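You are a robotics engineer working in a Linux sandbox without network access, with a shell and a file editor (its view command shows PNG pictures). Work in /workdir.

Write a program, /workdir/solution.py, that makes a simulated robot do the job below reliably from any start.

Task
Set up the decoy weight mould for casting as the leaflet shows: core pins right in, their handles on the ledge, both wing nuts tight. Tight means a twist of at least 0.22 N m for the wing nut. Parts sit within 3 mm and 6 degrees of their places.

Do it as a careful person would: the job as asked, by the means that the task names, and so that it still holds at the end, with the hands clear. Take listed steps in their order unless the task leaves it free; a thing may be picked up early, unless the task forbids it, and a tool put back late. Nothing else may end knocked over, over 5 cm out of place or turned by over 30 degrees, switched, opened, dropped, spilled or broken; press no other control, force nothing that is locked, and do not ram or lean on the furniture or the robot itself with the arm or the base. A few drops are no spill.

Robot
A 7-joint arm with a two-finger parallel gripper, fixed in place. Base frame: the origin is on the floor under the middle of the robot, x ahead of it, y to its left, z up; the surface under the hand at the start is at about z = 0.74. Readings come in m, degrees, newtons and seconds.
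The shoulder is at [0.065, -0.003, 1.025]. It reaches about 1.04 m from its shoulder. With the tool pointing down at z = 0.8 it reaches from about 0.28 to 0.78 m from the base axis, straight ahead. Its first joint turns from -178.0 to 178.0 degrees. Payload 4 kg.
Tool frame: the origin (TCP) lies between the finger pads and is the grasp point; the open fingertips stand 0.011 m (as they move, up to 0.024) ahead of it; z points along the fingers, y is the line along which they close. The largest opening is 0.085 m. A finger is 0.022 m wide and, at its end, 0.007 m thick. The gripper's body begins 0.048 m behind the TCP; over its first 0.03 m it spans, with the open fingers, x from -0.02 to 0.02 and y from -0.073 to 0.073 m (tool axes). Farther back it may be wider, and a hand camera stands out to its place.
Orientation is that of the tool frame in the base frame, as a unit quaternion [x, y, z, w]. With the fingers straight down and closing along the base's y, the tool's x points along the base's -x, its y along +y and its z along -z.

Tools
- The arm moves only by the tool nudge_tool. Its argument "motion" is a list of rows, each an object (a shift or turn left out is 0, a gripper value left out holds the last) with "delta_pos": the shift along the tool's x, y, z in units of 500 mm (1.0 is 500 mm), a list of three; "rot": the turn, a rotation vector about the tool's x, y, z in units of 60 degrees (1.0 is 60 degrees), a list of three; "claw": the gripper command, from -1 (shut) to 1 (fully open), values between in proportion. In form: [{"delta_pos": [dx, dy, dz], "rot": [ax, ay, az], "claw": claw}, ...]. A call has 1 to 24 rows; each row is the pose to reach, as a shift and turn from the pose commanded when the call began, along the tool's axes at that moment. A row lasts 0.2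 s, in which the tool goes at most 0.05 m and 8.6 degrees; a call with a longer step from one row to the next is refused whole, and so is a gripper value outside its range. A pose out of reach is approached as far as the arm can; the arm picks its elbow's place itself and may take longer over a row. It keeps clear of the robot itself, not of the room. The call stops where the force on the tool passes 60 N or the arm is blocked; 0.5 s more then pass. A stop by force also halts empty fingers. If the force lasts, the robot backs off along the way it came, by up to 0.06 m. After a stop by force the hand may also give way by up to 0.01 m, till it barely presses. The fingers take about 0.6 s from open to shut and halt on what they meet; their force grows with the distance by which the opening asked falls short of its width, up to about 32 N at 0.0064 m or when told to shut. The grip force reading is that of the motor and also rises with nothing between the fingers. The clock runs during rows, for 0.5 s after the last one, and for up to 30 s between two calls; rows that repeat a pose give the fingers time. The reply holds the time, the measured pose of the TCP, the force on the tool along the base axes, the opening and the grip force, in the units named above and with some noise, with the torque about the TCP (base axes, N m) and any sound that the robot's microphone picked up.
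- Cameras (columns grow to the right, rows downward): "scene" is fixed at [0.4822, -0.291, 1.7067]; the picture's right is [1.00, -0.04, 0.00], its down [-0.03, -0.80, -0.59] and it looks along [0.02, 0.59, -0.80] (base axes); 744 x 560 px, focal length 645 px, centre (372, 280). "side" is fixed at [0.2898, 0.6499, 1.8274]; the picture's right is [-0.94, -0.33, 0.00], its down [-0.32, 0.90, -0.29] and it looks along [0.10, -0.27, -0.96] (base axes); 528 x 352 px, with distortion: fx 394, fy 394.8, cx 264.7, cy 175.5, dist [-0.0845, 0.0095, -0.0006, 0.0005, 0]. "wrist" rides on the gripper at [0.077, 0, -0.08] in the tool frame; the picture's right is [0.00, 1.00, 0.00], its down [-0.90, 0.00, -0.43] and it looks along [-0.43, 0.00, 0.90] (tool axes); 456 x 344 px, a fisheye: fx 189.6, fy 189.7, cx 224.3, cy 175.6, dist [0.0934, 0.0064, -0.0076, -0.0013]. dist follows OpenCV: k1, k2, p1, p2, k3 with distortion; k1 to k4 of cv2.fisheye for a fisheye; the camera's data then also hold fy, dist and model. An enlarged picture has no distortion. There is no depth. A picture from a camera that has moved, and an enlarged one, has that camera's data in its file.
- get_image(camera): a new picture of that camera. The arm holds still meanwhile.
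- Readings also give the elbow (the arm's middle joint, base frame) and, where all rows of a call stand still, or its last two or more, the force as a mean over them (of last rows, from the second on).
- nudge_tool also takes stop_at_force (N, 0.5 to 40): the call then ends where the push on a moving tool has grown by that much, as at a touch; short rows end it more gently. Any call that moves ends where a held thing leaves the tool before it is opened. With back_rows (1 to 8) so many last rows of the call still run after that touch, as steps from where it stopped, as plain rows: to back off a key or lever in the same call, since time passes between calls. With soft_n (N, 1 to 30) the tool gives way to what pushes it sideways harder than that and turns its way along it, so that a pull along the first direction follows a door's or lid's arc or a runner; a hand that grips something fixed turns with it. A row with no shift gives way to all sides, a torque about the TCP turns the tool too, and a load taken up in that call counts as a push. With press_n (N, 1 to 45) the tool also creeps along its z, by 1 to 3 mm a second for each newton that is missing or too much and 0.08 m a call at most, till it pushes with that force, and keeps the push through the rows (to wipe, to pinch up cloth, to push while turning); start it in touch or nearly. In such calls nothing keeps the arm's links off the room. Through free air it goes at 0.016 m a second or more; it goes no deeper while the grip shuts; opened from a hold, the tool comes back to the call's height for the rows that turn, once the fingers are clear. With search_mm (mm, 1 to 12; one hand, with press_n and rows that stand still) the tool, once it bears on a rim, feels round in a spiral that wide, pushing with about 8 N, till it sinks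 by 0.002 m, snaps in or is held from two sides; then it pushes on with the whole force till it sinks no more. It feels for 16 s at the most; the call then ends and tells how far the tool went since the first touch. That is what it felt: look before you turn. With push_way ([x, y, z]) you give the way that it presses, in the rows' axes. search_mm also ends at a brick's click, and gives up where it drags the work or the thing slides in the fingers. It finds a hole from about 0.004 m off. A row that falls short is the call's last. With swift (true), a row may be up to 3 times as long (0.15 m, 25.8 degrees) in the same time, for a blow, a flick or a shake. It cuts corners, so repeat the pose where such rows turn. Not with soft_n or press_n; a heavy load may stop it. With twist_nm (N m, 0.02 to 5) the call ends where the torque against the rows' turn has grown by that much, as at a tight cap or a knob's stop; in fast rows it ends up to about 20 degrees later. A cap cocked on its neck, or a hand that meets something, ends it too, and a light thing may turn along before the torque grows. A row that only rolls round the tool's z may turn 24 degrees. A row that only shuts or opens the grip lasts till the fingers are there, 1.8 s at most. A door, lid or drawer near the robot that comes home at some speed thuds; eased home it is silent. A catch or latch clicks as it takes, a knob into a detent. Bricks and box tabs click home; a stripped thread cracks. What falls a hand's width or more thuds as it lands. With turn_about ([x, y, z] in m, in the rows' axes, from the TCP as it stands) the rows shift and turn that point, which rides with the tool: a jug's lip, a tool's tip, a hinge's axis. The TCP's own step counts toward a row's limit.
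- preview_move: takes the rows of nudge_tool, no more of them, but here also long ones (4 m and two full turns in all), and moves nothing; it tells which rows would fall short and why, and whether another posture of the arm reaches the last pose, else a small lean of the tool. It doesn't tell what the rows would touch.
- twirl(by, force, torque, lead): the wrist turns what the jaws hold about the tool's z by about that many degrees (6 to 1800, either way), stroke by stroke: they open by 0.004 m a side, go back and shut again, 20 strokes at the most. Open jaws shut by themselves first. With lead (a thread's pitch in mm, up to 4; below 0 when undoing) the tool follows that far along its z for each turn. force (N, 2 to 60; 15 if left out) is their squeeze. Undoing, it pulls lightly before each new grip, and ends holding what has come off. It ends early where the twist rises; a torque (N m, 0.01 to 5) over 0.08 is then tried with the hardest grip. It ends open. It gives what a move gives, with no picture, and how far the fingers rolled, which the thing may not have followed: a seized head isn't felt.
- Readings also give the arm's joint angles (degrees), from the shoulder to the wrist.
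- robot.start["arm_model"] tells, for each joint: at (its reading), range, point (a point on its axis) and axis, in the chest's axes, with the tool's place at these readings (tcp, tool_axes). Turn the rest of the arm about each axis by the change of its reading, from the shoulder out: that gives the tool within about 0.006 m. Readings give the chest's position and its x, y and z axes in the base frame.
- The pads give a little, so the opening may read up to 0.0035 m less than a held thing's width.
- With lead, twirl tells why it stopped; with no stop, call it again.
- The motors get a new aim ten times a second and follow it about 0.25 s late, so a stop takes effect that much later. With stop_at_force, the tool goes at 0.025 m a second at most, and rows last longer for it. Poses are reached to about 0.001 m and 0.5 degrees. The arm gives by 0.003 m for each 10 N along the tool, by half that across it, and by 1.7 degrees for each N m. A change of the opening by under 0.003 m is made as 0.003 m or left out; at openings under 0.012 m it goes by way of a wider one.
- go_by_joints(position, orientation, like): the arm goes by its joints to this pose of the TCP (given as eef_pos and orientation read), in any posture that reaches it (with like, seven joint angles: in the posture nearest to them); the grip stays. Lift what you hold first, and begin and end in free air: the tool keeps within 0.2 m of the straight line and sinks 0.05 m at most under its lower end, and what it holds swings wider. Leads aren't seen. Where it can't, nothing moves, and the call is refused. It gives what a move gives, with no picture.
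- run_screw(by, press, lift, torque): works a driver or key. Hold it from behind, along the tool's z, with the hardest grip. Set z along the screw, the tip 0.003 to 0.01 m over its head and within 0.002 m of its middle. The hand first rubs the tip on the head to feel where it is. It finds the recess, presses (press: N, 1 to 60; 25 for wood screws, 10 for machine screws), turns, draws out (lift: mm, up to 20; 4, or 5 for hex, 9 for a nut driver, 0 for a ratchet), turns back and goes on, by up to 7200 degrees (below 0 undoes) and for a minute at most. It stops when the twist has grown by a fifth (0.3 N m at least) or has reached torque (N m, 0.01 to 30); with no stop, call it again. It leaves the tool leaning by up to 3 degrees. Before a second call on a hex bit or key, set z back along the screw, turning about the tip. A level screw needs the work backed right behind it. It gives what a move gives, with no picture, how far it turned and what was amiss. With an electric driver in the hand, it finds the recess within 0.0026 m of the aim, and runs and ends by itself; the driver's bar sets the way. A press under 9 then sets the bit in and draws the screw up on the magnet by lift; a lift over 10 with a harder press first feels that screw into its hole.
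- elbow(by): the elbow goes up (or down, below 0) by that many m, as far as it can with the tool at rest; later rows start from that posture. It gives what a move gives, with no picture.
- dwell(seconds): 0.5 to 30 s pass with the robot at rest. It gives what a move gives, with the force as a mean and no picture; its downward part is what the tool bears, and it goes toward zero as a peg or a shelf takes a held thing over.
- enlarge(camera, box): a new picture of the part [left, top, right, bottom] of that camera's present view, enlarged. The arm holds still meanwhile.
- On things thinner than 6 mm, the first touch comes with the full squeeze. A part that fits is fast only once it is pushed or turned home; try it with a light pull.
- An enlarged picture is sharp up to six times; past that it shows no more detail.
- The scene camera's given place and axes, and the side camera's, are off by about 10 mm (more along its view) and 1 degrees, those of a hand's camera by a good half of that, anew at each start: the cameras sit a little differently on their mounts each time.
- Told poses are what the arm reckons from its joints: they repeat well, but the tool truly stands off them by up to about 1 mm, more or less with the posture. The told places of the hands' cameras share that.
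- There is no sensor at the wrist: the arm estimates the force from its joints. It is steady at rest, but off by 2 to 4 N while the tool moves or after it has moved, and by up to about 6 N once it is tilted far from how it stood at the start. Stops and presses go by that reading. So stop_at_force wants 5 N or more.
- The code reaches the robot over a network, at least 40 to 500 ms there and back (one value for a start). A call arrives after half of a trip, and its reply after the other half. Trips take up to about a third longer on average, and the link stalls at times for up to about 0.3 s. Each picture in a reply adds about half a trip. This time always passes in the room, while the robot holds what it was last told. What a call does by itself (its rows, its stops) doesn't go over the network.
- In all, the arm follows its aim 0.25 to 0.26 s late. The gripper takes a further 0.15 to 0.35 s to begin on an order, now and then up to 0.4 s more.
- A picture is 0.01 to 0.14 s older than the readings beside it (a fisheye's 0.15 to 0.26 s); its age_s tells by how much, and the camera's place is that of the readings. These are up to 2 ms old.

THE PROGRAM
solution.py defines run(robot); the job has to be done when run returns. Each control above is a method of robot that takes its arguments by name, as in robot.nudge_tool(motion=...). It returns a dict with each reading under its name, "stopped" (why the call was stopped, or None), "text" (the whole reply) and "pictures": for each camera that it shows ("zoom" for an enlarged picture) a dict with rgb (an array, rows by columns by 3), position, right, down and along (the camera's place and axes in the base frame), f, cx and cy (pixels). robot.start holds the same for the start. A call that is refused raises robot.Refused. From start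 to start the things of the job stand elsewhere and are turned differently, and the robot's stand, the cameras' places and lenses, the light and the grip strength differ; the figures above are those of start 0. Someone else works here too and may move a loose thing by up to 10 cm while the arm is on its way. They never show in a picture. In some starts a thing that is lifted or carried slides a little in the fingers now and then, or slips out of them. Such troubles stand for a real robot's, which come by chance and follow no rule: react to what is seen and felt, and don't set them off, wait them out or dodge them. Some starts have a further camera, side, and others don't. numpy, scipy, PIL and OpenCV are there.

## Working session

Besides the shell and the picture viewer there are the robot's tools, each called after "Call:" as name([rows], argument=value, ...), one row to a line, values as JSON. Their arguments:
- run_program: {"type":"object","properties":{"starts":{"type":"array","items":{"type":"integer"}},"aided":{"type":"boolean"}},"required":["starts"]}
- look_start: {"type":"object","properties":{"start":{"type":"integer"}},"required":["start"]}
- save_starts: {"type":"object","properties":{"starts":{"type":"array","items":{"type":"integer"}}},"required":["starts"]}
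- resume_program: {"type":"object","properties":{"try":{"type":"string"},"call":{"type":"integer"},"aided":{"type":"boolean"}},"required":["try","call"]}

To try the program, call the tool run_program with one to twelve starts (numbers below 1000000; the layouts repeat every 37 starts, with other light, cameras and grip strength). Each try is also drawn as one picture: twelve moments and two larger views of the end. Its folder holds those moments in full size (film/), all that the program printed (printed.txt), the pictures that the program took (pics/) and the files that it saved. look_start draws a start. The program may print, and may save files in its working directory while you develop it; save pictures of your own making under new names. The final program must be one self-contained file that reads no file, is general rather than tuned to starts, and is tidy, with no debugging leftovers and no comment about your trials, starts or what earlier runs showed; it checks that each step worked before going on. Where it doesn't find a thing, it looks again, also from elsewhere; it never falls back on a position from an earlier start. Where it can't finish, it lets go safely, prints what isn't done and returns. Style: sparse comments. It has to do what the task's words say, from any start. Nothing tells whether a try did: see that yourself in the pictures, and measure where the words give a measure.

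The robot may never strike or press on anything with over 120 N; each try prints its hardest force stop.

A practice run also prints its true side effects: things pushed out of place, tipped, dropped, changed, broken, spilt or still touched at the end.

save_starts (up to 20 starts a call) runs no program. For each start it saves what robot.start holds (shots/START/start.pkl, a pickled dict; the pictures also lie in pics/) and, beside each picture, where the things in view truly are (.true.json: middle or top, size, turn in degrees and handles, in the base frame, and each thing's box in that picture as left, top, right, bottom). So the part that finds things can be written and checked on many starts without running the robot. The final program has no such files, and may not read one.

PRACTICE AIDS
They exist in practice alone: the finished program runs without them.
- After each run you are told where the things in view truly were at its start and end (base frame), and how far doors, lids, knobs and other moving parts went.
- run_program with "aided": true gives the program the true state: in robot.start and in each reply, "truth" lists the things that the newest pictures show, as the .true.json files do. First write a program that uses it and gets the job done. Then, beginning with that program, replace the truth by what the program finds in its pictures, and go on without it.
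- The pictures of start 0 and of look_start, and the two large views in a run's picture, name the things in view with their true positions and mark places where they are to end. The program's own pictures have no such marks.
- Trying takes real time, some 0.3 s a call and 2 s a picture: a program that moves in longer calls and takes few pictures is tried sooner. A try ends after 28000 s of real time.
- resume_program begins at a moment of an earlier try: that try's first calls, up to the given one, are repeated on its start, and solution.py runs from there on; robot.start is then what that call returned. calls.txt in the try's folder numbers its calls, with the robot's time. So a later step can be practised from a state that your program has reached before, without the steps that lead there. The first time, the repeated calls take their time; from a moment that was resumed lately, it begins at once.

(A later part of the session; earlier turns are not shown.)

```bash
cd /workdir; cat src/h_hand.py
```

```text
LEANS = np.array([0, 4, -4, 8, -8, 13, -13, 18, -18, 24, -22, 30, 37, 44, 52]) * DEG

# Ways to slide the mould top: held by its near end, hooked by its far side, or swung inward by shut fingers behind
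# its near end. axis: the top's axis along which it is drawn. touch: where the fingertips meet it, along that axis and
# towards its near end. steps: how it may shift and turn in one row.
Slide = namedtuple('Slide', 'axis touch width cost steps')
CURVES = 0, 0.04, -0.04, 0.08, -0.08
HELD = Slide(0, (-0.075, 0), 0.07, 0, [(0.01 * heading(a), curve) for curve in CURVES for a in (0, 0.6, -0.6)])
HOOKED = Slide(1, (0.026, 0), 0.08, 0.1, [(0.01 * EX, curve) for curve in CURVES])
SWUNG = Slide(1, (0.032, 0.08), 0, 0.5, [(0.0047 * EX, 0.067)])


def centred(hold, thing):
    """A thing's pose in the tool once the fingers have drawn it to their middle and squared it."""
    point = hold(thing.hold.point)
    if thing.round:
        axis = hold.R[:, 2]
        R = turn(swing(axis, unit(axis * [1, 0, 1]))) @ hold.R
    else:
        across = max(hold.R.T[:2], key=lambda axis: abs(axis[1]))
        R = turn(swing(across, np.sign(across[1]) * EY)) @ hold.R
    return Pose(point * [1, 0, 1] - R @ thing.hold.point, R)


class Handler(Cell):
    """Picks things up and sets them down."""

    def grips(self, thing, lean):
        """Tool poses that hold the thing where it lies, leant about the closing line with the camera upward."""
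        point, width, past = thing.hold
        point, upright = thing.pose(point), abs(thing.pose.R[2, 2]) > 0.8
        if thing.round and upright:
            yaws = np.arange(0, 360, 15) * DEG
        else:
            yaws = bearing(thing.pose.R[:, thing.axis if upright else 2]) + np.array([0, np.pi])
        side = -0.0066 * np.clip(lean / (25 * DEG), -1, 1) * upright
        low = max(point[2] - past, self.level(point, thing) + 0.001)
        anchor = np.array([*point[:2], low + (0.011 - abs(side)) * abs(np.sin(lean))])
        axes = [downward(yaw) @ turn(lean * EY) for yaw in yaws]
        return [Pose(anchor - R @ [side, 0, fingertip(width)], R) for R in axes]

    def ranked(self, poses, thing, slack, rise, roll=0.0):
        """The poses that the hand can come down to from that high, opened by slack, as (cost, index)."""
        width = thing.hold.width
        usable = [i for i, pose in enumerate(poses) if abs(attitude(pose)[1]) < 155 * DEG
                  and all(reachable(pose.shifted(z * EZ), REACH - 0.004) for z in (0, rise))
                  and not (isinstance(thing, Top) and strain(pose) > self.most_strain)]
        if not usable:
            return []
        balls, solids = np.vstack([hand_balls(width), hand_balls(width + slack)]), self.solids(thing)
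        gaps = np.min([clearance([poses[i].shifted(z * EZ) for i in usable], balls, solids, self.bench - 0.006)
                       for z in np.linspace(0, rise, 4)], 0)
        lowest = clearance([poses[i] for i in usable], balls[balls[:, 3] > 0.01], [], self.bench)
        return sorted((0.002 / gap + 0.2 * (attitude(poses[i])[1] - roll) ** 2, i)
                      for i, gap in zip(usable, np.minimum(gaps, lowest - 0.004)) if gap > 0.0005)

    def plan(self, thing, goals, rise, roll=0.0, most_lean=np.pi):
        """A grip that suits both the thing as it lies and one of the goals: the grip, its slack and the goal."""
        for lean in LEANS[np.abs(LEANS) <= most_lean]:
            grips = self.grips(thing, lean)
            for slack in (0.018, 0.011, 0.006):
                options = []
                for cost, i in self.ranked(grips, thing, slack, 0.04)[:1 if len(grips) > 2 else 2]:
                    inside = thing.pose.inv() * grips[i]
                    places = self.ranked([goal * inside for goal in goals], thing, 0.005, rise, roll)
                    options += [(cost + more, i, j) for more, j in places[:1]]
                if options:
                    cost, i, j = min(options)
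                    dbg('plan', thing.name, 'lean', lean / DEG, 'slack', slack, 'cost', cost)  #DBG
                    return grips[i], slack, goals[j]
        return None

    def bare_spots(self, thing, avoid=(), ring=(0, 0.67)):
        """A few bare spots of the bench, best first, in that ring round the shoulder and clear of the points."""
        here = thing.middle()
        gaps = clearance([Pose(p) for p in self.spots], np.array([[0, 0, 0.01, 0]]), self.solids(thing))
        costs = [apart(p, here) + apart(p, self.base.pose.p) - 4 * min(gap, 0.09) + abs(apart(p, SHOULDER) - 0.55)
                 for p, gap in zip(self.spots, gaps)]
        spots = []
        for p in self.spots[np.argsort(costs)]:
            if (ring[0] < apart(p, SHOULDER) < ring[1] and all(apart(p, q) > 0.07 for q in spots)
                    and all(apart(p, q) > 0.15 for q in avoid)):
                spots.append(p)
        return spots[:12]

    def resting_places(self, thing, spot, rest):
        pose = thing.stood if thing.rest and not rest else thing.rests[rest].pose
        out = bearing(spot - SHOULDER) - bearing(pose.R[:, 2 if rest else thing.axis])
        yaws = (-70, 70, -35, 35) if rest else range(0, 360, 15) if thing.round or thing.rest else (0, -40, 40, -80, 80)
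        goals = [flat(spot, out + yaw * DEG) * pose for yaw in yaws]
        balls = np.vstack([solid.balls() for solid in thing.solids])
        return [goal for goal, gap in zip(goals, clearance(goals, balls, self.solids(thing))) if gap > 0.015]

    def shift(self, thing, above, avoid=()):
        """Brings the thing to a bare spot, upright if it can, where it is easier to take. False if there is no way."""
        most_lean = 31 * DEG if isinstance(thing, Nut) and thing.rest else np.pi
        for rest, ring in ((0, (0.55, 0.7)), (1, (0.4, 0.57))) if thing.rest else ((0, (0, 0.67)),):
            for spot in self.bare_spots(thing, avoid, ring):
                goals = self.resting_places(thing, spot, rest)
                plan = self.plan(thing, goals, 0.03, 0, most_lean) if goals else None
                if plan is not None:
                    if self.pick(thing, above, *plan[:2]):
                        self.set_down(plan[2])
                        thing.rest = rest
                    return True
        return False

    def set_down(self, goal, deeper=0.002):
        tool = goal * self.inside.inv()
        self.travel(tool.shifted(0.017 * EZ))
        deeper = min(deeper, clearance([tool], hand_balls(self.arm.width), [], self.bench)[0])
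        for force in (6, 12):
            down = self.arm.line(tool.shifted(-deeper * EZ), 0.003, stop_at_force=force)
            self.keep()
            if down or self.arm.pose.p[2] < tool.p[2] + 0.002:
                break
        self.let_go()

    def lower_here(self):
        self.arm.rise(-0.15, 0.004, stop_at_force=6)
        self.let_go()

    def put_back(self):
        """Sets the held thing down on a bare spot, tilted as it hangs, to be looked for again."""
        arm, thing = self.arm, self.held
        thing.pose = arm.pose * self.inside
        balls = np.vstack([solid.balls() for solid in thing.solids])
        for spot in self.bare_spots(thing):
            goals = [flat(spot, yaw * DEG) * Pose([0, 0, 0], thing.pose.R) for yaw in range(0, 360, 15)]
            goals = [goal.shifted(-clearance([goal], balls, [], self.bench) * EZ) for goal in goals]
            goals = [goal for goal, gap in zip(goals, clearance(goals, balls, self.solids())) if gap > 0.015]
            ranks = self.ranked([goal * self.inside.inv() for goal in goals], thing, 0.005, 0.03)
            if ranks:
                self.set_down(goals[ranks[0][1]], 0.05)
                break
        else:
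            self.lower_here()
        self.forget(thing)
        self.lost = getattr(thing, 'kind', type(thing)), thing.middle()

    def seen(self, view, thing):
        """The thing's edges, in the base frame, that the view shows."""
        edges = placed(thing.outline(thing.pose.local(view.cam.p)), thing.pose)
        edges = edges[view.inside(view.px(edges[:, :3]), 3)]
        cover = fingers(view.tool, self.arm.width) + self.solids(thing)
        if self.held not in (None, thing):
            cover += self.held.shape()
        return unhidden(edges, view.cam.p, cover)

    def close_in(self, thing, above, pose, width):
        """Goes to the pose and fixes the thing's place from there and the view above. False if it has been moved."""
        self.travel(pose, width)
        view = self.arm.look(thing.middle(), max(0.035, 1.9 * thing.size))
        shapes = [placed(self.seen(v, thing), thing.pose.inv()) for v in (above, view)]
        turning = 0.03 if thing.rests[thing.rest].period else 0
        _, share = snap(view, lambda eye: shapes[1], thing.pose, [0.001, 0.001, 0, 0, 0, turning], 0.004)
        x, _ = fit_edges([above, view], lambda x: [placed(s, thing.pose.nudged(x)) for s in shapes],
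                         [0.001, 0.001, 0.002, 0, 0, turning], (10, 8, 6, 4, 3, 2))
        dbg('standoff', view.n, thing.name, 'snap', share, 'both', np.round(x * 1e3, 2), _, _truth(self, thing))  #DBG
        if share > 0.2:
            thing.pose = thing.pose.nudged(x)
        return share > 0.2 or thing.glints

    def pick(self, thing, above, grip, slack):
        """Takes the thing, which the view above shows. False if it is no longer there or isn't caught."""
        relative = thing.pose.inv() * grip
        return (self.close_in(thing, above, grip.shifted(0.04 * EZ), max(thing.hold.width + slack, 0.045))
                and self.take(thing, thing.pose * relative, slack, 0.02))

    def take(self, thing, grip, slack, lift):
        """Comes down from above the grip, shuts the fingers and lifts. False if the thing doesn't come along."""
        arm, width = self.arm, thing.hold.width + slack
        arm.set_claw(width)
        arm.line(grip.shifted(max(lift, 0.022) * EZ), rest=2)
        if arm.line(grip, 0.006, rest=1, stop_at_force=8) or isinstance(thing, Stray):
            low, self.inside = arm.pose, centred(arm.pose.inv() * thing.pose, thing)
            arm.grip(0)
            dbg('gripped', arm.width, 'off', np.round(grip.local(arm.pose.p) * 1e3, 2))  #DBG
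            if thing.caught(arm.width):
                self.held, self.squeezed = thing, arm.width
                arm.rise(lift, 0.005, loaded=True, stop_at_force=20)
                self.keep()
                if arm.pose.p[2] > low.p[2] + lift - 0.006:
                    return True
                self.held, self.most_strain = None, self.most_strain - 0.01 * isinstance(thing, Top)
                arm.line(low, 0.006, loaded=True)
            arm.grip(width)
        arm.rise(0.04, loaded=True)
        return False

    def gather(self, kind, patch):
        """Takes what covers the patch, however it lies, and lays it on a bare spot."""
        self.lost = kind, patch.mean(0)
        options = []
        for yaw, rise in itertools.product(np.arange(0, 180, 10) * DEG, np.arange(0, 0.03, 0.004)):
            stray = Stray(kind, patch + rise * EZ, yaw)
            for lean, slack in itertools.product(LEANS[::2], (0.02, 0.012, 0.007)):
                cost = stray.hold.width + rise + 0.02 * abs(lean) - 0.4 * slack + 0.003 * self.dice.random()
                if stray.hold.width + slack < OPEN:
                    options.append((cost, stray, lean, slack))
        for _, stray, lean, slack in sorted(options, key=lambda option: option[0]):
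            grips = self.grips(stray, lean)
            for _, i in self.ranked(grips, stray, slack, 0.05):
                dbg('gather', kind.name, 'width', stray.hold.width, 'z', stray.pose.p[2] - self.bench, 'lean', lean / DEG, 'slack', slack)  #DBG
                self.travel(grips[i].shifted(0.05 * EZ), stray.hold.width + slack)
                if self.take(stray, grips[i], slack, 0.05):
                    self.put_back()
                return
        raise Trouble(f'a {kind.name} lies where the fingers have no room')

    def examine(self, kind, point, lenience=0.0):
        """Looks at the point from close above. Gives the view, and a thing that rests squarely there or a patch."""
        half, reach = max(0.075, 2.2 * kind.size), max(0.03, 1.5 * kind.size)
        for old in self.loose(kind):
            if apart(old.middle(), point) < 0.012:
                self.forget(old)
        view = self.view(point, max(0.18, 1.6 * half), half)
        if view is None:
            return None, None, None
        for thing in self.scan(view, point, half):
            if isinstance(thing, kind) and apart(thing.middle(), point) < reach:
                if thing.score > CERTAIN + 0.05 - lenience and thing.share > kind.sure - lenience:
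                    return view, thing, None
                self.forget(thing)
        return view, None, self.patch(kind, view, point, reach)

    def search(self, kind, near):
        """Looks from the point outward till all things of the kind are known. Gives the patch of one that lies awry."""
        near = np.array([*near[:2], self.bench])
        around = sorted(self.stations(), key=lambda point: apart(point, near))
        for point in [near, None] + around:
            if point is None:
                point, view, before = self.base.pose.p, self.overview(), self.before
            else:
                view, before = self.view(point, 0.25 if point is near else 0.3, 0.15), None
            if view is None:
                continue
            leads = [t.middle() for t in self.scan(view, point, 0.15) if isinstance(t, kind) and t.score <= CERTAIN]
            patch = None if self.enough(kind) else self.patch(kind, view, point, 0.25, before)
            if patch is not None and kind.colour == 'steel' and self.at_mould(patch.mean(0)):
                return patch
            for lead in leads + ([] if patch is None else [patch.mean(0)]):
                patch = None if self.enough(kind) else self.examine(kind, lead, 0.03)[2]
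                if patch is not None:
                    return patch
            if self.enough(kind):
                break
        return None

    def retrieve(self):
        """Finds the thing that was lost, and brings it onto the bench if it lies anywhere else."""
        for _ in range(4):
            kind, near = self.lost
            patch = self.search(kind, near)
            if patch is None:
                break
            self.gather(kind, patch)
        if not self.loose(kind):
            raise Trouble(f'a {kind.name} was not found')
        self.lost = None

    def find(self, kind, near):
        """A loose thing of the kind, freshly seen from close above, and that view."""
        for attempt in range(6):
            if self.loose(kind):
                guess = min(self.loose(kind),
                            key=lambda t: apart(t.middle(), near) + 0.7 * bool(t.rest) - 5 * min(t.score, CERTAIN))
                view, thing, patch = self.examine(kind, guess.middle(), 0.03 * attempt)
                if thing is not None:
                    return thing, view
                if patch is not None:
                    self.gather(kind, patch)
                elif guess.score < CERTAIN and self.loose(kind):
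                    continue
                near = guess.middle()
            self.lost = self.lost or (kind, near)
            near = self.lost[1]
            self.retrieve()
        raise Trouble(f'a {kind.name} could not be made out')

    def in_hand(self):
        """Looks how the held thing sits, and takes over a slide. False if it can't be made out."""
        arm, thing = self.arm, self.held
        thing.pose = arm.pose * self.inside
        view = arm.look(thing.middle(), max(0.028, 1.9 * thing.size))
        pivot = Pose(self.inside(thing.hold.point))
        edges = placed(self.seen(view, thing), (view.tool * pivot).inv())
        sigma, fits = [0.002, 0.0005, 0.002, 0.01, 0.06, 0.01], []
        for slid in (0, 0.002, -0.002, 0.004, -0.004, 0.007, -0.008):
            start = pivot.shifted(slid * EZ)
            x, share = fit_edges([view], lambda x: [placed(edges, view.tool * start.nudged(x))], sigma,
                                 (6, 4, 3, 2) if slid else (12, 10, 8, 6, 4, 3, 2))
            fits.append((share - 0.08 * bool(slid), x + slid * np.eye(6)[2]))
        share, x = max(fits, key=lambda fit: fit[0])
        dbg('in hand', view.n, thing.name, np.round(x[:3] * 1e3, 2), np.round(x[3:] / DEG, 1), share, _truth(self, thing))  #DBG
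        dbg_mark(view, placed(edges, view.tool * pivot.nudged(x)))  #DBG
        if np.linalg.norm(x[:3]) > 0.0016 or abs(x[4]) * max(thing.size, 0.015) > 0.001:
            self.inside = pivot.nudged(x * [1, 0, 1, 0, 1, 0]) * pivot.inv() * self.inside
        thing.pose = arm.pose * self.inside
        return share > thing.sure - 0.06 - 0.025 * self.setbacks

    def let_go(self):
        """Eases off first, as opening under load gives a jolt."""
        arm, thing = self.arm, self.held
        if arm.pose.p[2] - arm.aim.p[2] > 0.002:
            arm.rows([arm.pose] * 2, loaded=True)
        thing.pose, self.held = arm.pose * self.inside, None
        arm.grip(max(arm.width, thing.hold.width) + 0.005)
        arm.rise(0.04, loaded=True)

    def slides(self, top, style):
        """Paths along which the top can be slid in that style: lists of its and the tool's pose."""
        axis, out = top.pose.R[:, style.axis], top.pose.p - SHOULDER
        start = flat(top.pose.p, bearing(axis * (axis @ out)))
        near, hook = np.copysign(1, -start.R[:, 1] @ out), style is not HELD

        def tool(pose, lean):
            point = pose([style.touch[0], near * style.touch[1], 0.006])
            yaw = bearing(point - SHOULDER if style is SWUNG else pose.R[:, 0])
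            R = downward(yaw) @ turn(lean * EY)
            point += hook * (TOP_THICK - 0.006) * np.tan(lean) * heading(yaw)
            return Pose(point - R @ [-0.011, 0, fingertip(style.width if hook else Top.hold.width)], R)

        def least(pose, leans):
            beyond = pose.R @ [0.012, 0, 0.05]
            return next((a for a in leans if reachable(tool(pose, a).shifted(beyond), REACH - 0.004)), None)

        first = least(start, np.arange(8, 60, 2) * DEG)
        for shift, angle in style.steps:
            pose, lean, path = start, first, []
            while lean is not None and len(path) < (13 if style is SWUNG else 23):
                path.append((pose * start.inv() * top.pose, tool(pose, lean)))
                pose = pose * flat(-shift, near * angle)
                lean = least(pose, [max(lean - 2 * DEG * hook, 8 * DEG), lean])
            yield path

    def draw_nearer(self, top, above):
        """Slides the top to where it can be lifted. Gives the thing that is in the way, if any, and that way."""
        def excess(grip):
            return max(np.linalg.norm(wrist_of(grip) - SHOULDER) - 0.71, strain(grip) - self.most_strain + 0.015, 0)

        def awkward(pose):
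            leans = np.arange(0, 25, 6) * DEG
            return min(lean + 30 * excess(grip) for lean in leans for grip in self.grips(Top(pose), lean))

        arm, options = self.arm, []
        for style in (HELD, HOOKED, SWUNG):
            for path in filter(None, self.slides(top, style)):
                poses, tools = zip(*path)
                gaps = {thing: np.minimum(clearance(poses, top.solids[0].balls(), thing.shape()),
                                          clearance(tools, hand_balls(style.width), thing.shape()))
                        for thing in self.things if thing is not top}
                for n in range(3, len(path) + 1, 2):
                    blocker = min(gaps, key=lambda thing: gaps[thing][1:n].min())
                    gap = gaps[blocker][1:n].min()
                    blocked = gap < min(0.01, max(gaps[blocker][0], 0.003))
                    if blocked and (blocker.done or isinstance(blocker, Block)):
                        break
                    cost = awkward(poses[n - 1]) + 0.015 * n + blocked + style.cost + 0.002 / max(gap, 0.01)
                    options.append((cost, poses[:n], tools[:n], style, blocker if blocked else None))
        if not options:
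            raise Trouble('the mould top is out of reach')
        cost, poses, tools, style, blocker = min(options, key=lambda option: option[0])
        dbg('draw', cost, len(poses), style.touch, blocker and blocker.name)  #DBG
        if blocker is not None:
            return blocker, [pose.p for pose in poses]
        far = 0 if style is HELD else -np.sign(top.pose.local(SHOULDER)[1])
        behind = tools[0].shifted(0.012 * far * top.pose.R[:, 1])
        if self.close_in(top, above, behind.shifted(0.05 * behind.R[:, 2] / behind.R[2, 2]), style.width):
            fix = top.pose * poses[0].inv()
            arm.line(fix * behind.shifted(0.05 * EZ), 0.02, rest=1)
            if arm.line(fix * behind, 0.006, stop_at_force=8):
                arm.grip(0 if style is HELD else style.width)
                arm.rows([fix * tool for tool in tools], stop_at_force=25)
                top.pose = arm.pose * tools[-1].inv() * poses[-1]
                arm.grip(style.width)
                arm.line(arm.pose.shifted(0.006 * far * top.pose.R[:, 1]), loaded=True)
            arm.rise(0.05, 0.02, loaded=True)
        return None, []
```

```bash
cd /workdir; cat src/i_job.py
```

```text
def leant(pose, pivot):
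    """The pose, leant about the pivot towards the robot as little as the arm needs."""
    axis = np.cross(heading(bearing(pivot - SHOULDER)), EZ)
    options = [Pose(pivot, turn(lean * DEG * axis)) * pose.shifted(-pivot) for lean in np.arange(0, 12, 0.25)]
    return next((option for option in options if reachable(option, REACH - 0.003)), options[-1])


class Job(Handler):
    """The leaflet's steps."""

    def __init__(self, robot):
        super().__init__(robot)
        self.steps = [(kind, i) for kind in (Pin, Core, Top, Collar, Nut, Cup) for i in range(kind.count)]
        self.fitted = {}

    def to_do(self):
        return [step for step in self.steps if step not in self.fitted]

    def make_way(self, thing, view):
        """Brings a thing that can't be taken as it lies to where it can."""
        if isinstance(thing, Top) and apart(thing.middle(), SHOULDER) > 0.7:
            blocker, way = self.draw_nearer(thing, view)
            found = blocker and self.recheck(blocker)
            if found:
                self.move_aside(*found, way)
        else:
            self.move_aside(thing, view)

    def recheck(self, other):
        """A thing that is in the way, freshly seen, and that view; None if it is gone or has been cleared away."""
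        view, thing, patch = self.examine(type(other), other.middle(), 0.06)
        if patch is not None:
            self.gather(type(other), patch)
            self.retrieve()
        return thing and (thing, view)

    def move_aside(self, thing, view, avoid=()):
        """Moves the thing by its proper grip; else a loose neighbour that is in the way; else the thing by any grip."""
        if self.shift(thing, view, avoid):
            return
        middle = thing.middle()
        gaps = {other: min(solid.distance(middle) for solid in other.shape()) for other in self.things
                if not other.done and other is not thing and not isinstance(other, Block)}
        for other in sorted(gaps, key=gaps.get)[:1]:
            if gaps[other] < thing.size + 0.04:
                found = self.recheck(other)
                if not found or self.shift(*found, [middle]):
                    return
        patch = view.hit(np.argwhere(view.covered(thing.shape(), 0))[::5, ::-1], middle[2])
        patch[:, 2] = self.level(middle, thing) + 0.008
        self.forget(thing)
        self.gather(type(thing), patch)
        self.retrieve()

    def fetch(self, kind, goals, near):
        """Takes a thing of the kind in such a way that it can be brought to one of the goals; gives that goal."""
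        for _ in range(8):
            thing, view = self.find(kind, near)
            plan = None if thing.rest else self.plan(thing, goals, kind.entry + 0.008, kind.roll, kind.most_lean)
            if plan is None:
                self.make_way(thing, view)
            elif self.pick(thing, view, *plan[:2]):
                return plan[2]
            near = thing.middle()
        raise Trouble(f'a {kind.name} could not be taken')

    def sight(self, view, point, but=None):
        """How far the mould stands off its reckoned place near the point, as the view shows it."""
        parts = [thing for thing in self.things if thing.done and thing not in (self.leaflet, but)]
        edges = np.vstack([self.seen(view, thing) for thing in parts])
        if len(edges) < 10:
            return np.zeros(3)
        here = Pose(point)
        edges = placed(edges, here.inv())
        sigma = [0.001] * 3 + [0.002] * 3
        x, _ = fit_edges([view], lambda x: [placed(edges, here.nudged(x))], sigma, (5, 4, 3, 2, 2))
        dbg('sight', view.n, np.round(x * 1e3, 2), _)  #DBG
        dbg_mark(view, placed(edges, here.nudged(x)))  #DBG
        return x[:3]

    def aim(self, goal):
        """Gives the tool's pose with the held thing home, from a look at it and one at the mould."""
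        if not self.in_hand():
            raise Trouble(f'a {self.held.name} sits askew in the fingers')
        view = self.arm.look((goal.p + self.base.pose.p) / 2, 0.11)
        tool = goal.shifted(self.sight(view, goal.p)) * self.inside.inv()
        room = clearance([tool], hand_balls(self.arm.width), self.solids())[0]
        if room < -0.002 or not reachable(tool, REACH + 0.004):
            raise Trouble(f'a {self.held.name} slid too far in the fingers')
        return tool

    def insert(self, goal):
        """Lowers the held thing into its place, feeling for it if need be, and lets go. Gives the tool's pose there."""
        arm, thing = self.arm, self.held
        for attempt in range(3):
            tool = self.aim(goal)
            aside = thing.aside * (1 + attempt / 3) * self.base.pose.R[:, 1]
            heights = np.linspace(thing.entry + 0.001, 0.002, int(thing.entry / 0.002) + 1)
            down = [tool.shifted(z * EZ + aside * (z < 0.016)) for z in heights]
            down += [tool.shifted(z * EZ) for z in (0.002, 0.0005, -0.001)]
            arm.line(down[0].shifted(0.002 * EZ), 0.002, rest=1)
            arm.rows(down, stop_at_force=7)
            self.keep()
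            gap = (arm.pose.p - tool.p)[2]
            dbg('down', np.round(goal.local((arm.pose * self.inside).p) * 1e3, 2), gap)  #DBG
            search = thing.round and attempt > 0 and gap > thing.entry - 0.003
            if search:
                arm.rows([arm.aim] * 4, True, press_n=8, search_mm=1 + 2 * attempt, push_way=(-arm.pose.R[2]).tolist())
            if search or 0.0015 < gap < thing.entry - 0.003:
                arm.rise(tool.p[2] - arm.pose.p[2] - 0.008, 0.002, stop_at_force=18)
            self.keep()
            if (arm.pose.p - tool.p)[2] < 0.0018 and apart(arm.pose.p, tool.p) < (0.006 if search else 0.0025):
                grip = arm.pose
                self.let_go()
                return grip
            arm.line(tool.shifted((thing.entry + 0.007) * EZ), 0.005, loaded=True)
            self.keep()
        raise Trouble(f'a {thing.name} would not go in')

    def start_thread(self, goal):
        """Sets the held nut on its stud and turns it till it holds against a light pull; gives the stud's place."""
        arm = self.arm
        for attempt in range(3):
            tool = self.aim(goal)
            stud = (tool * self.inside).p
            arm.line(tool.shifted((Nut.entry + 0.003) * EZ), 0.002, rest=1)
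            arm.line(tool, 0.002, stop_at_force=6)
            self.keep()
            dbg('on stud', np.round(goal.local((arm.pose * self.inside).p) * 1e3, 2))  #DBG
            start, pivot = arm.pose, stud + Nut.entry * EZ
            angles = np.arange(0, min(attitude(start)[1] + 95 * DEG, np.pi), 7.5 * DEG)
            arm.rows([leant(flat(pivot, -a) * start.shifted(-pivot), pivot) for a in angles],
                     press_n=6 + 3 * attempt, push_way=(-start.R[2]).tolist())
            low = arm.pose.p[2]
            arm.rise(0.006, 0.001, stop_at_force=12)
            self.keep()
            dbg('pull', arm.pose.p[2] - low, 'sank', start.p[2] - low)  #DBG
            if arm.pose.p[2] - low < 0.002:
                return stud
            arm.rise(0.005)
            arm.line(tool.shifted((Nut.entry + 0.007) * EZ))
            self.keep()
        raise Trouble('a wing nut would not take the thread')

    def tighten(self, stud):
        """Runs the nut down by half turns till the torque shows that it is tight."""
        arm, nut = self.arm, self.held
        self.held, nut.pose = None, Pose(stud)
        out, high, idle, careful = bearing(stud - SHOULDER), Nut.entry - 0.0006, [], False
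        point, width, past = nut.hold
        upright = Pose(stud + (point[2] - past + fingertip(width)) * EZ, downward(out))
        home = leant(upright.shifted(high * EZ), stud + (high + 0.003) * EZ).shifted(-high * EZ)

        def at(roll):
            return Pose(home.p + high * EZ, home.R @ turn(-roll * EZ))

        def rolled():
            return -bearing(home.R.T @ arm.pose.R[:, 0])

        def sweep(end):
            return [at(roll) for roll in np.linspace(rolled(), end, int(abs(end - rolled()) / (15 * DEG)) + 2)]

        arm.grip(0.054)
        arm.line(at(rolled()), 0.003, loaded=True)
        for stroke in range(24):
            if stroke:
                arm.grip(0.054)
            first = wrap(rolled() - 30 * DEG, np.pi) + 30 * DEG
            arm.rows(sweep(first), loaded=True)
            if np.linalg.norm(arm.pose.p - at(first).p) > 0.0012:
                arm.line(at(first), rest=1)
            idle.append(arm.twist)
            arm.aim = arm.pose
            arm.grip(0)
            if arm.width < 0.008:
                raise Trouble('a wing nut is not on its stud')
            twists, firm = [0.0], False
            while rolled() > -(126 if firm else 86) * DEG:
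                roll = rolled()
                step = 2.5 * DEG if firm else 15 * DEG if careful or high < 0.0014 else roll + np.pi / 2
                pause = [at(roll - step)] if step < 0.3 else []
                stopped = not arm.rows(sweep(roll - step) + pause, loaded=True, twist_nm=0.7)
                high = max(high - PITCH * (roll - rolled()) / (2 * np.pi), 0.0)
                careful = careful or stopped
                twists.append(arm.twist - np.mean(idle))
                firm = max(twists[-2:]) > FIRM
                dbg('twist', arm.twist, np.mean(idle), 'high', high, 'stroke', stroke, np.round(twists[-6:], 2), 3) if firm or stopped else 0  #DBG
                if min(twists[-6:]) > FIRM or min(twists[-3:]) > FIRM and np.mean(twists[-3:]) > FIRM + 0.1:
                    nut.pose = flat(stud, bearing(arm.pose.R[:, 0]))
                    arm.grip(0.045)
                    arm.rise(0.04, loaded=True)
                    arm.raise_elbow()
                    return
        raise Trouble('a wing nut would not get tight')

    def locate(self, view, thing):
        """A fitted thing's place and its pose as the view shows them, and the share of its outline that is seen."""
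        goal = thing.pose.shifted(self.sight(view, thing.pose.p, thing))
        edges = placed(self.seen(view, thing), thing.pose.inv())
        sigma = [0.001, 0.001, 0.0005, 0, 0, 0 if thing.round else 0.05]
        areas = [(0, 0.0025)] + [(out, 0.007) for out in (0.009, 0.02, 0.031) if isinstance(thing, Core)]
        fits = [snap(view, lambda eye: edges, goal * Pose(-out * EY), sigma, reach) for out, reach in areas]
        fits.append(fit_pose([view], lambda eye: edges, goal, sigma, (14, 10, 8, 6, 4, 3, 2)))
        return goal, *max(fits, key=lambda fit: fit[1])

    def shows(self, view, thing):
        """Whether the view shows the thing in its place on the mould."""
        goal, pose, share = self.locate(view, thing)
        dbg('confirm', view.n, thing.name, 0, np.round(goal.local(pose.p) * 1e3, 2), share, round(angle_between(goal, pose) / DEG, 1), np.round(thing.pose.local(pose.p) * 1e3, 1), _truth(self, thing))  #DBG
        return (share > thing.sure and np.linalg.norm(pose.p - goal.p) < thing.play
                and angle_between(goal, pose) < 3 * DEG)

    def confirm(self, thing):
        """Looks for the thing in its place, from where the hand is and, if need be, from above."""
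        half = max(0.035, 1.9 * thing.size)
        if self.shows(self.arm.look(thing.pose.p, half), thing):
            return True
        view = self.view(thing.pose(thing.height * EZ), max(0.17, 1.6 * half), half)
        return view is not None and self.shows(view, thing)

    def fit(self, kind, index):
        goals = [self.base.pose * flat(kind.places[index], a * DEG) for a in range(0, 360, kind.spin)]
        goal = self.fetch(kind, goals, goals[0].p)
        thing = self.held
        self.travel((goal * self.inside.inv()).shifted((kind.entry + 0.007) * EZ))
        dbg_state(self)  #DBG
        if kind is Nut:
            self.tighten(self.start_thread(goal))
        else:
            grip = self.insert(goal)
            thing.pose = goal
            if not self.confirm(thing):
                self.travel(grip.shifted(0.05 * EZ), thing.hold.width + 0.006)
                if not self.take(thing, grip, 0.006, kind.entry + 0.01):
                    self.forget(thing)
                    self.lost = kind, goal.p
                raise Trouble(f'a {kind.name} is not seen in its place')
        thing.done = True
        self.fitted[kind, index] = thing

    def push_home(self, core):
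        """Takes a core pin that has backed out under the top by its handle, and slides it right in again."""
        arm, plan = self.arm, self.plan(core, [core.pose], 0.03)
        view = self.view(core.pose([0, -0.015, core.height]), 0.18, 0.055)
        goal, pose, share = (None, None, 0) if view is None else self.locate(view, core)
        if plan is None or share < core.sure:
            raise Trouble('a core pin has left its place under the top')
        inside, width = core.pose.inv() * plan[0], core.hold.width + 0.005
        dbg('push home', view.n, np.round(goal.local(pose.p) * 1e3, 1), share)  #DBG
        self.travel((pose * inside).shifted(0.03 * EZ), width)
        if arm.line(pose * inside, 0.006, rest=1, stop_at_force=8):
            arm.grip(0)
            arm.line(goal * Pose(0.003 * EY) * inside, 0.0015, rest=1, stop_at_force=12)
            arm.rows([arm.pose] * 2, loaded=True)
            arm.grip(width)
        arm.rise(0.04, loaded=True)
        if not self.confirm(core):
            raise Trouble('a core pin is not right in')

    def review(self):
        """Looks over the mould, and strikes off what lies open to view but is no longer in its place."""
        self.before = self.overview()
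        for (kind, index), thing in list(self.fitted.items()):
            cover = {Pin: (Top, 0), Top: (Collar, 0), Collar: (Nut, index), Nut: (Nut, index)}.get(kind)
            if cover in self.fitted or self.confirm(thing):
                continue
            if kind is Core and (Top, 0) in self.fitted:
                self.push_home(thing)
                self.before = self.overview()
                continue
            del self.fitted[kind, index]
            self.forget(thing)
            self.lost = kind, thing.middle()
            raise Trouble(f'a {kind.name} has left its place')

    def advance(self):
        """Clears up after any mishap, then takes the next step. False once there is none."""
        if self.held is not None:
            self.put_back()
        if self.lost is not None:
            self.retrieve()
        if self.setbacks == 3:
            self.things = [thing for thing in self.things if thing.done]
        if self.setbacks == 3 or not self.fitted:
            self.survey()
        if self.setbacks or not self.to_do() or self.to_do()[0][0].colour == 'steel':
            self.review()
        for step in self.to_do()[:1]:
            self.fit(*step)
            return True
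        return False

    def finish(self):
        for _ in range(45):
            dbg_state(self)  #DBG
            try:
                if not self.advance():
                    return
                self.setbacks = 0
            except (Trouble, self.arm.robot.Refused) as trouble:
                dbg('TROUBLE', trouble)  #DBG
                self.setbacks += 1
                if self.setbacks > 5:
                    raise
        raise Trouble('too much went wrong')

    def withdraw(self):
        """Sets down whatever is still held and lifts the hand clear."""
        try:
            if self.held is not None:
                self.put_back()
        except (Trouble, self.arm.robot.Refused):
            if self.held is not None:
                self.lower_here()
        self.arm.line(within_reach(self.arm.pose.shifted(0.1 * EZ)), 0.03)


def run(robot):
    job = Job(robot)
    try:
        job.find_mould()
        job.finish()
        print('The mould is set up.')
    except (Trouble, robot.Refused) as trouble:
        left = ', '.join(kind.name for kind, _ in job.to_do())
        print(f'Stopped, as {trouble}.' + (f' Not fitted: {left}.' if left else ''))
    job.withdraw()
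```

```bash
cd /workdir; cat src/c_things.py; cat dev/log.sh; cat dev/show.py
```

```text
class Solid:
    """A box, or with taper a cone's stump about z, whose radius grows by that much for each m of height."""

    def __init__(self, pose, half, taper=None):
        self.pose, self.half, self.taper = pose, np.array(half), taper

    def at(self, pose):
        return Solid(pose * self.pose, self.half, self.taper)

    def distance(self, points):
        q = self.pose.local(points)
        d = np.abs(q) - self.half
        if self.taper is not None:
            radius = self.half[0] + self.taper * q[..., 2].clip(*self.half[2] * PAIR)
            d[..., 0], d[..., 1] = np.hypot(q[..., 0], q[..., 1]) - radius, -1
        return np.linalg.norm(np.maximum(d, 0), axis=-1) + np.minimum(d.max(-1), 0)

    def balls(self):
        """Spheres (x, y, z, radius) that fill it."""
        r = max(self.half.min(), 0.0025)
        steps = [np.linspace(r - h, h - r, int(2 * (h - r) / r + 1.9)) if h > r else [0] for h in self.half]
        centres = self.pose(lattice(*steps))
        return np.c_[centres, np.full(len(centres), 1.15 * r)]

    def corners(self, margin):
        x, y, z = self.half + margin
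        if self.taper is None:
            return self.pose(lattice(x * PAIR, y * PAIR, z * PAIR))
        return self.pose(circles(*[(x + self.taper * h, h) for h in z * PAIR], n=12)[:, :3])

    def flanks(self, eye, n=8):
        """The two straight edges that a round solid shows to the eye."""
        e = self.pose.local(eye)
        cosine = (self.half[0] + self.taper * e[2]) / max(np.hypot(*e[:2]), 1e-6)
        if abs(cosine) > 0.9:
            return np.zeros((0, 6))
        ends = [[(self.half[0] + self.taper * z) * heading(bearing(e) + a) + z * EZ for z in self.half[2] * PAIR]
                for a in np.arccos(cosine) * PAIR]
        return placed(np.vstack([segment(a, b, n) for a, b in ends]), self.pose)


def box(x, y, z0, z1, at=(0, 0)):
    return Solid(Pose([*at, (z0 + z1) / 2]), [x, y, (z1 - z0) / 2])


def cone(r0, r1, z0, z1, at=(0, 0)):
    return Solid(Pose([*at, (z0 + z1) / 2]), [(r0 + r1) / 2, (r0 + r1) / 2, (z1 - z0) / 2], (r1 - r0) / (z1 - z0))


def circles(*sizes, n=24):
    return np.vstack([arc(z * EZ, r, n) for r, z in sizes])


def polyline(corners, step):
    return np.vstack([segment(a, b, int(np.linalg.norm(np.subtract(b, a)) / step) + 1)
                      for a, b in zip(corners, corners[1:])])


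def frame(x, y, z, step):
    return polyline([[x, y, z], [-x, y, z], [-x, -y, z], [x, -y, z], [x, y, z]], step)


def unhidden(edges, eye, solids):
    """The edges that no solid hides from the eye."""
    way = eye - edges[:, :3]
    way /= np.linalg.norm(way, axis=1, keepdims=True)
    rays = edges[:, None, :3] + way[:, None] * np.geomspace(0.001, 0.07, 22)[:, None]
    free = np.ones(len(edges), bool)
    for solid in solids:
        free[free] = solid.distance(rays[free]).min(1) > -0.0002
    return edges[free]


def lying(height, tilt=90, axis=EY):
    return Pose(height * EZ, turn(tilt * DEG * axis))


# A way that a thing can lie: its pose over the bench, the turn in degrees after which it looks alike, and the
# marks that it shows, as (colour, points).
Rest = namedtuple('Rest', 'pose period marks')
# Where the fingers take a thing, its width there, and how far the fingertips pass that point.
Hold = namedtuple('Hold', 'point width past')


class Thing:
    """A thing on the bench. Its origin lies under its middle as it stands upright.

    places: where its kind goes on the mould, turned by any multiple of spin. entry: how far above its place it
    first meets the mould. sure: the share of its outline that must lie on edges for it to count as seen.
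    size: its rough radius. area: what it covers from above. roll: the hand's best roll when fitting it.
    play: how far from its place it may be seen. stood: its pose over the bench when let go to stand it up.
    aside: how far from its place, along the mould's y, it comes down so as to clear its neighbours.
    """
    name, colour, count, solids, rests, rims = '', 'steel', 0, [], [], np.zeros((0, 6))
    round, axis, size, height, roll, most_lean, play = True, 0, 0.0, 0.0, 0.0, np.pi, 0.003
    stood, aside = lying(0, 0), 0.0

    def __init__(self, pose, rest=0, score=0.0):
        self.pose, self.rest, self.score = pose, rest, score
        self.share, self.done = 0.0, False

    def shape(self):
        return [solid.at(self.pose) for solid in self.solids]

    def middle(self):
        return self.pose(self.height / 2 * EZ)

    def outline(self, eye):
        flanks = [solid.flanks(eye) for solid in self.solids if solid.taper is not None]
        return unhidden(np.vstack([self.rims] + flanks), eye, self.solids)

    def caught(self, width):
        return -0.0045 < width - self.hold.width < 0.002

    @property
    def glints(self):
        """Whether streaks of light drown its edges."""
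        return isinstance(self, Pin) and self.rest > 0


class Pin(Thing):
    name, count = 'guide pin', 2
    size, height, area, sure = 0.005, 0.032, 0.0003, 0.32
    places, spin, entry = PIN_HOLES - 0.016 * EZ, 15, 0.016
    hold = Hold(0.025 * EZ, 0.0098, 0.006)
    solids = [cone(0.0049, 0.0049, 0.0012, 0.0308)]
    rims = circles((0.0037, 0.032), (0.0049, 0.0308), (0.0049, 0.0012), (0.0037, 0))
    rests = [
        Rest(lying(0, 0), 0, [('grey', circles((0.0022, 0.032), n=6)), ('-grey', circles((0.008, 0.032), n=12))]),
        Rest(lying(0.0049), 180, [('grey', segment([-0.0049, 0, 0.003], [-0.0049, 0, 0.029], 10)),
                                  ('-grey', lattice([0], [0], [-0.009, -0.007, -0.005, 0.037, 0.039, 0.041])),
                                  ('-grey', lattice([0], 0.009 * PAIR, np.linspace(0.0032, 0.0288, 5)))])]


class Core(Thing):
    name, count, colour, round, axis = 'core pin', 4, 'red', False, 1
    size, height, area, sure, play = 0.02, 0.016, 0.00055, 0.45, 0.002
    places, spin, entry, aside = CAVITIES + [0, -0.0447, -0.008], 360, 0.008, -0.003
    hold = Hold(0.008 * EZ, 0.016, 0.005)
    solids = [box(0.008, 0.018, 0.002, 0.014), box(0.006, 0.016, 0, 0.016),
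              cone(0.0025, 0.0025, 0.018, 0.073).at(lying(0.008, -90, EX))]
    rims = np.vstack([frame(0.006, 0.016, 0.016, 0.003)] + [frame(0.008, 0.018, z, 0.003) for z in (0.014, 0.002)])
    rests = [Rest(lying(0, 0), 360, [('red', frame(0.005, 0.015, 0.015, 0.005)),
                                     ('-red', frame(0.013, 0.023, 0.01, 0.008)),
                                     ('steel', segment([0, 0.024, 0.009], [0, 0.068, 0.009]))])]


class Top(Thing):
    name, count, round, most_lean = 'mould top', 1, False, 25 * DEG
    size, height, area, sure = 0.06, TOP_THICK, 0.01, 0.45
    places, spin, entry, aside = np.zeros((1, 3)), 180, STUD_TOP, 0.0007
    hold = Hold(0.017 * EZ, 0.052, 0.006)
    solids = [box(0.105, 0.026, 0, TOP_THICK)]
    rims = np.vstack([frame(0.1046, 0.0257, TOP_THICK, 0.006)]
                     + [arc(hole + TOP_THICK * EZ, r, 20) for holes, r in
                        ((PIN_HOLES, 0.0053), (STUDS, 0.0047), (CAVITIES, 0.0062)) for hole in holes])
    rests = [Rest(lying(0, 0), 180, [('grey', frame(0.101, 0.022, TOP_THICK, 0.015)),
                                     ('-grey', frame(0.11, 0.031, TOP_THICK, 0.015))])]


class Collar(Thing):
    name, count, colour = 'brass collar', 2, 'brass'
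    size, height, area, sure = 0.011, 0.008, 0.00035, 0.32
    places, spin, entry = STUDS + TOP_THICK * EZ, 15, STUD_TOP - TOP_THICK
    hold = Hold(0.004 * EZ, 0.022, 0.003)
    solids = [cone(0.011, 0.011, 0.0004, 0.0076)]
    rims = circles((0.0052, 0.008), (0.0108, 0.0078), (0.011, 0.0004), n=32)
    rests = [Rest(lying(0, 0), 0, [('brass', circles((0.0082, 0.008), n=12)),
                                   ('-brass', circles((0.016, 0.005), n=12))])]


class Nut(Thing):
    name, count, round, roll, most_lean = 'wing nut', 2, False, 80 * DEG, 9 * DEG
    size, height, area, sure = 0.018, 0.02, 0.00035, 0.36
    places, spin, entry = STUDS + 0.03 * EZ, 15, STUD_TOP - 0.03
    hub, tips = Hold(0.006 * EZ, 0.016, 0.0045), Hold(0.014 * EZ, 0.039, 0.005)
    stood = lying(0.009, 16, EX)
    solids = [cone(0.0085, 0.007, 0, 0.012), box(0.0155, 0.002, 0.006, 0.0115)] + [
        box(0.003, 0.001, 0.013, 0.019, (x, 0)) for x in 0.0165 * PAIR]
    wing = [(0.008, 0.0037), (0.0155, 0.0065), (0.0196, 0.014), (0.0183, 0.0193), (0.014, 0.02), (0.0075, 0.0123)]
    rims = circles((0.007, 0.012), (0.00425, 0.012), (0.0085, 0))
    flank = [('steel', lattice(0.002 * PAIR, [0.007], [0.003, 0.0065, 0.01])),
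             ('steel', np.vstack([lattice(x * PAIR, [0.002], [z])
                                  for x, z in ((0.011, 0.009), (0.015, 0.012), (0.016, 0.017))])),
             ('-steel', lattice([-0.005, 0, 0.005], [0.002], [0.019])),
             ('-steel', lattice(0.026 * PAIR, [0.002], [0.006, 0.011, 0.016])),
             ('-steel', lattice([-0.018, -0.013, 0.013, 0.018], [0], [-0.001]))]
    rests = [
        Rest(lying(0, 0), 180, [
            ('steel', circles((0.0056, 0.012), n=10)),
            ('-steel', circles((0.0015, 0.012), n=3)),
            ('-steel', np.vstack([arc(0.012 * EZ, 0.012, 4, a, a + 2) for a in (0.57, 3.71)])),
            ('steel', lattice([-0.017, -0.015, 0.015, 0.017], [0], [0.0197]))]),
        Rest(lying(0.0084, 97, EX), 360, flank), Rest(lying(0.0123, 122, EX), 360, flank)]

    @property
    def hold(self):
        return self.tips if self.rest else self.hub

    def caught(self, width):
        # Squeezed by its wing tips, it tends to roll till the fingers meet its hub.
        return self.hub.width - 0.0045 < width < self.hold.width + 0.002

    def outline(self, eye):
        wings = [polyline([[s * r, y, z] for r, z in self.wing[first:]], 0.002) for s in PAIR
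                 for y, first in ((np.sign(eye[1]) * 0.0019, 0), (-np.sign(eye[1]) * 0.0017, 2))]
        return np.vstack([Thing.outline(self, eye), unhidden(np.vstack(wings), eye, self.solids[:1])])


class Cup(Thing):
    name, count, colour = 'pouring cup', 4, 'copper'
    size, height, area, sure = 0.013, 0.03, 0.0006, 0.38
    places, spin, entry = CAVITIES + 0.0135 * EZ, 15, 0.0085
    hold = Hold(0.024 * EZ, 0.0255, 0.007)
    solids = [cone(0.0058, 0.0058, 0, 0.008), cone(0.011, 0.0131, 0.008, 0.03)]
    rims = circles((0.0131, 0.03), (0.0111, 0.03), (0.011, 0.008), (0.0058, 0), n=32)
    flank = [('copper', lattice([0], [-0.008, 0, 0.008], [0.011, 0.019, 0.027])),
             ('copper', segment([0, -0.005, 0.002], [0, 0.005, 0.002], 3)),
             ('-copper', lattice([0], 0.012 * PAIR, [0, 0.002])),
             ('-copper', lattice([0], 0.017 * PAIR, [0.0133, 0.02, 0.0267]))]
    rests = [
        Rest(lying(0, 0), 0, [('copper', circles((0.005, 0.03), (0.0105, 0.03), n=12)),
                              ('-copper', circles((0.017, 0.027), n=16))]),
        Rest(lying(0.0103, 84.5), 360, flank), Rest(lying(0.008, 75.5), 360, flank)]


class Block(Thing):
    name, count, round = 'pin block', 1, False
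    size, height, sure = 0.06, 0.013, 0.3
    solids = [box(0.1, 0.0425, 0, 0.013)]
    rims = frame(0.1, 0.0425, 0.013, 0.006)
    rests = [Rest(lying(0, 0), 180, [('pale', frame(0.096, 0.038, 0.013, 0.015)),
                                     ('-pale', frame(0.105, 0.047, 0.013, 0.015))])]


class Stray(Thing):
    """A thing that lies awry, known only by the patch that it covers; the fingers close across yaw."""
    round = False

    def __init__(self, kind, patch, yaw):
        middle = flat(patch.mean(0), yaw)
        x, y, _ = middle.local(patch).T
        low, high = np.percentile(y[np.abs(x) < 0.012], (1, 99))
        super().__init__(middle * Pose([0, (low + high) / 2, -0.008]))
        length = 0.075 if kind is Core else np.abs(x).max()
        self.kind, self.name, self.hold = kind, kind.name, Hold(0.008 * EZ, high - low, 0.007)
        self.solids = [box(length, max(np.abs(y).max(), 0.01), -0.3 * length, 0.02)]

    def caught(self, width):
        return width > 0.003


class Base(Thing):
    """The mould's lower half; its origin is the middle of its face."""
    solids = [box(0.13, 0.0565, -FACE, -0.018, (0, -0.0155)), box(0.105, 0.026, -0.018, 0),
              box(0.066, 0.0195, -0.018, -0.008, (0, -0.0465))]
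    solids += [cone(0.004, 0.004, 0, STUD_TOP, stud[:2]) for stud in STUDS]
    screws = lattice(0.119 * PAIR, [-0.061, 0.033], [-0.0165])
    rims = np.vstack([arc(hole, 0.0051, 24) for hole in PIN_HOLES] + [arc(s + STUD_TOP * EZ, 0.003, 16) for s in STUDS]
                     + [arc(screw, 0.00435, 12) for screw in screws]
                     + [arc(c, r, 8, -1.1, 1.1, 0.017) for c in CAVITIES for r in 0.011 * PAIR])

    def outline(self, eye):
        edges = [self.rims]
        for s in PAIR:
            if s * eye[0] < 0.09:
                edges += [segment([s * 0.1046, -0.023, 0], [s * 0.1046, 0.023, 0], 10),
                          segment([s * 0.13, -0.068, -0.0194], [s * 0.13, 0.037, -0.0194], 10)]
            if s * eye[1] < 0.015:
                edges += [segment([-0.1, s * 0.0257, 0], [0.1, s * 0.0257, 0], 30)]
        return np.vstack(edges)

    def trim(self):
        """The screws and the lettering on its plate."""
        heads = [cone(0.004, 0.004, -0.018, z, at) for *at, z in self.screws]
        return [solid.at(self.pose) for solid in heads + [box(0.016, 0.003, -0.018, -0.018, (0.086, -0.05))]]


class Leaflet(Thing):
    """Its origin is the middle of its foot."""
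    half, slant = 0.21, 0.297 * np.array([0, np.sin(30 * DEG), np.cos(30 * DEG)])
    solids = [Solid(Pose(slant / 2, turn(-30 * DEG * EX)) * Pose([0, 0.03, 0]), [0.215, 0.034, 0.152]),
              box(0.215, 0.11, -0.005, 0.005, (0, 0.11))]


KINDS = Top, Block, Core, Cup, Collar, Nut, Pin
#!/bin/bash
# usage: log.sh RUN:START [from_call] [to_call]  -- compact log
d=$(ls -d /workdir/runs/$(printf %03d ${1%%:*})_start${1##*:}); 
awk -v a=${2:-0} -v b=${3:-99999} '{c=substr($1,3)+0} c>=a&&c<=b' $d/say.txt | grep -v 'travel gap' | sed -E 's/ t[0-9]+ r[0-9]+\]/]/; s/ to \[[^]]*\]//; s/ T \[[^]]*\]//; s/ q \[[^]]*\]//; s/stop_at_force/saf/' | cut -c1-${W:-190}
from st import *
import os
r=sys.argv[1]; cols=int(sys.argv[2]); ids=[]
for a in sys.argv[3:]: ids+=list(range(int(a.split('-')[0]),int(a.split('-')[-1])+1))
ims=[]
for n in ids:
    v=loadv(r,n); f=rundir(r)+'/e%03d.pkl'%n
    if os.path.exists(f):
        E=pickle.load(open(f,'rb')); ims.append(dots(v,E[::len(E)//150+1]))
    else: ims.append(v.rgb)
mont.mont(ims,'/workdir/m1.png',cols,min(400,1400//cols),labels=list(map(str,ids)))
```

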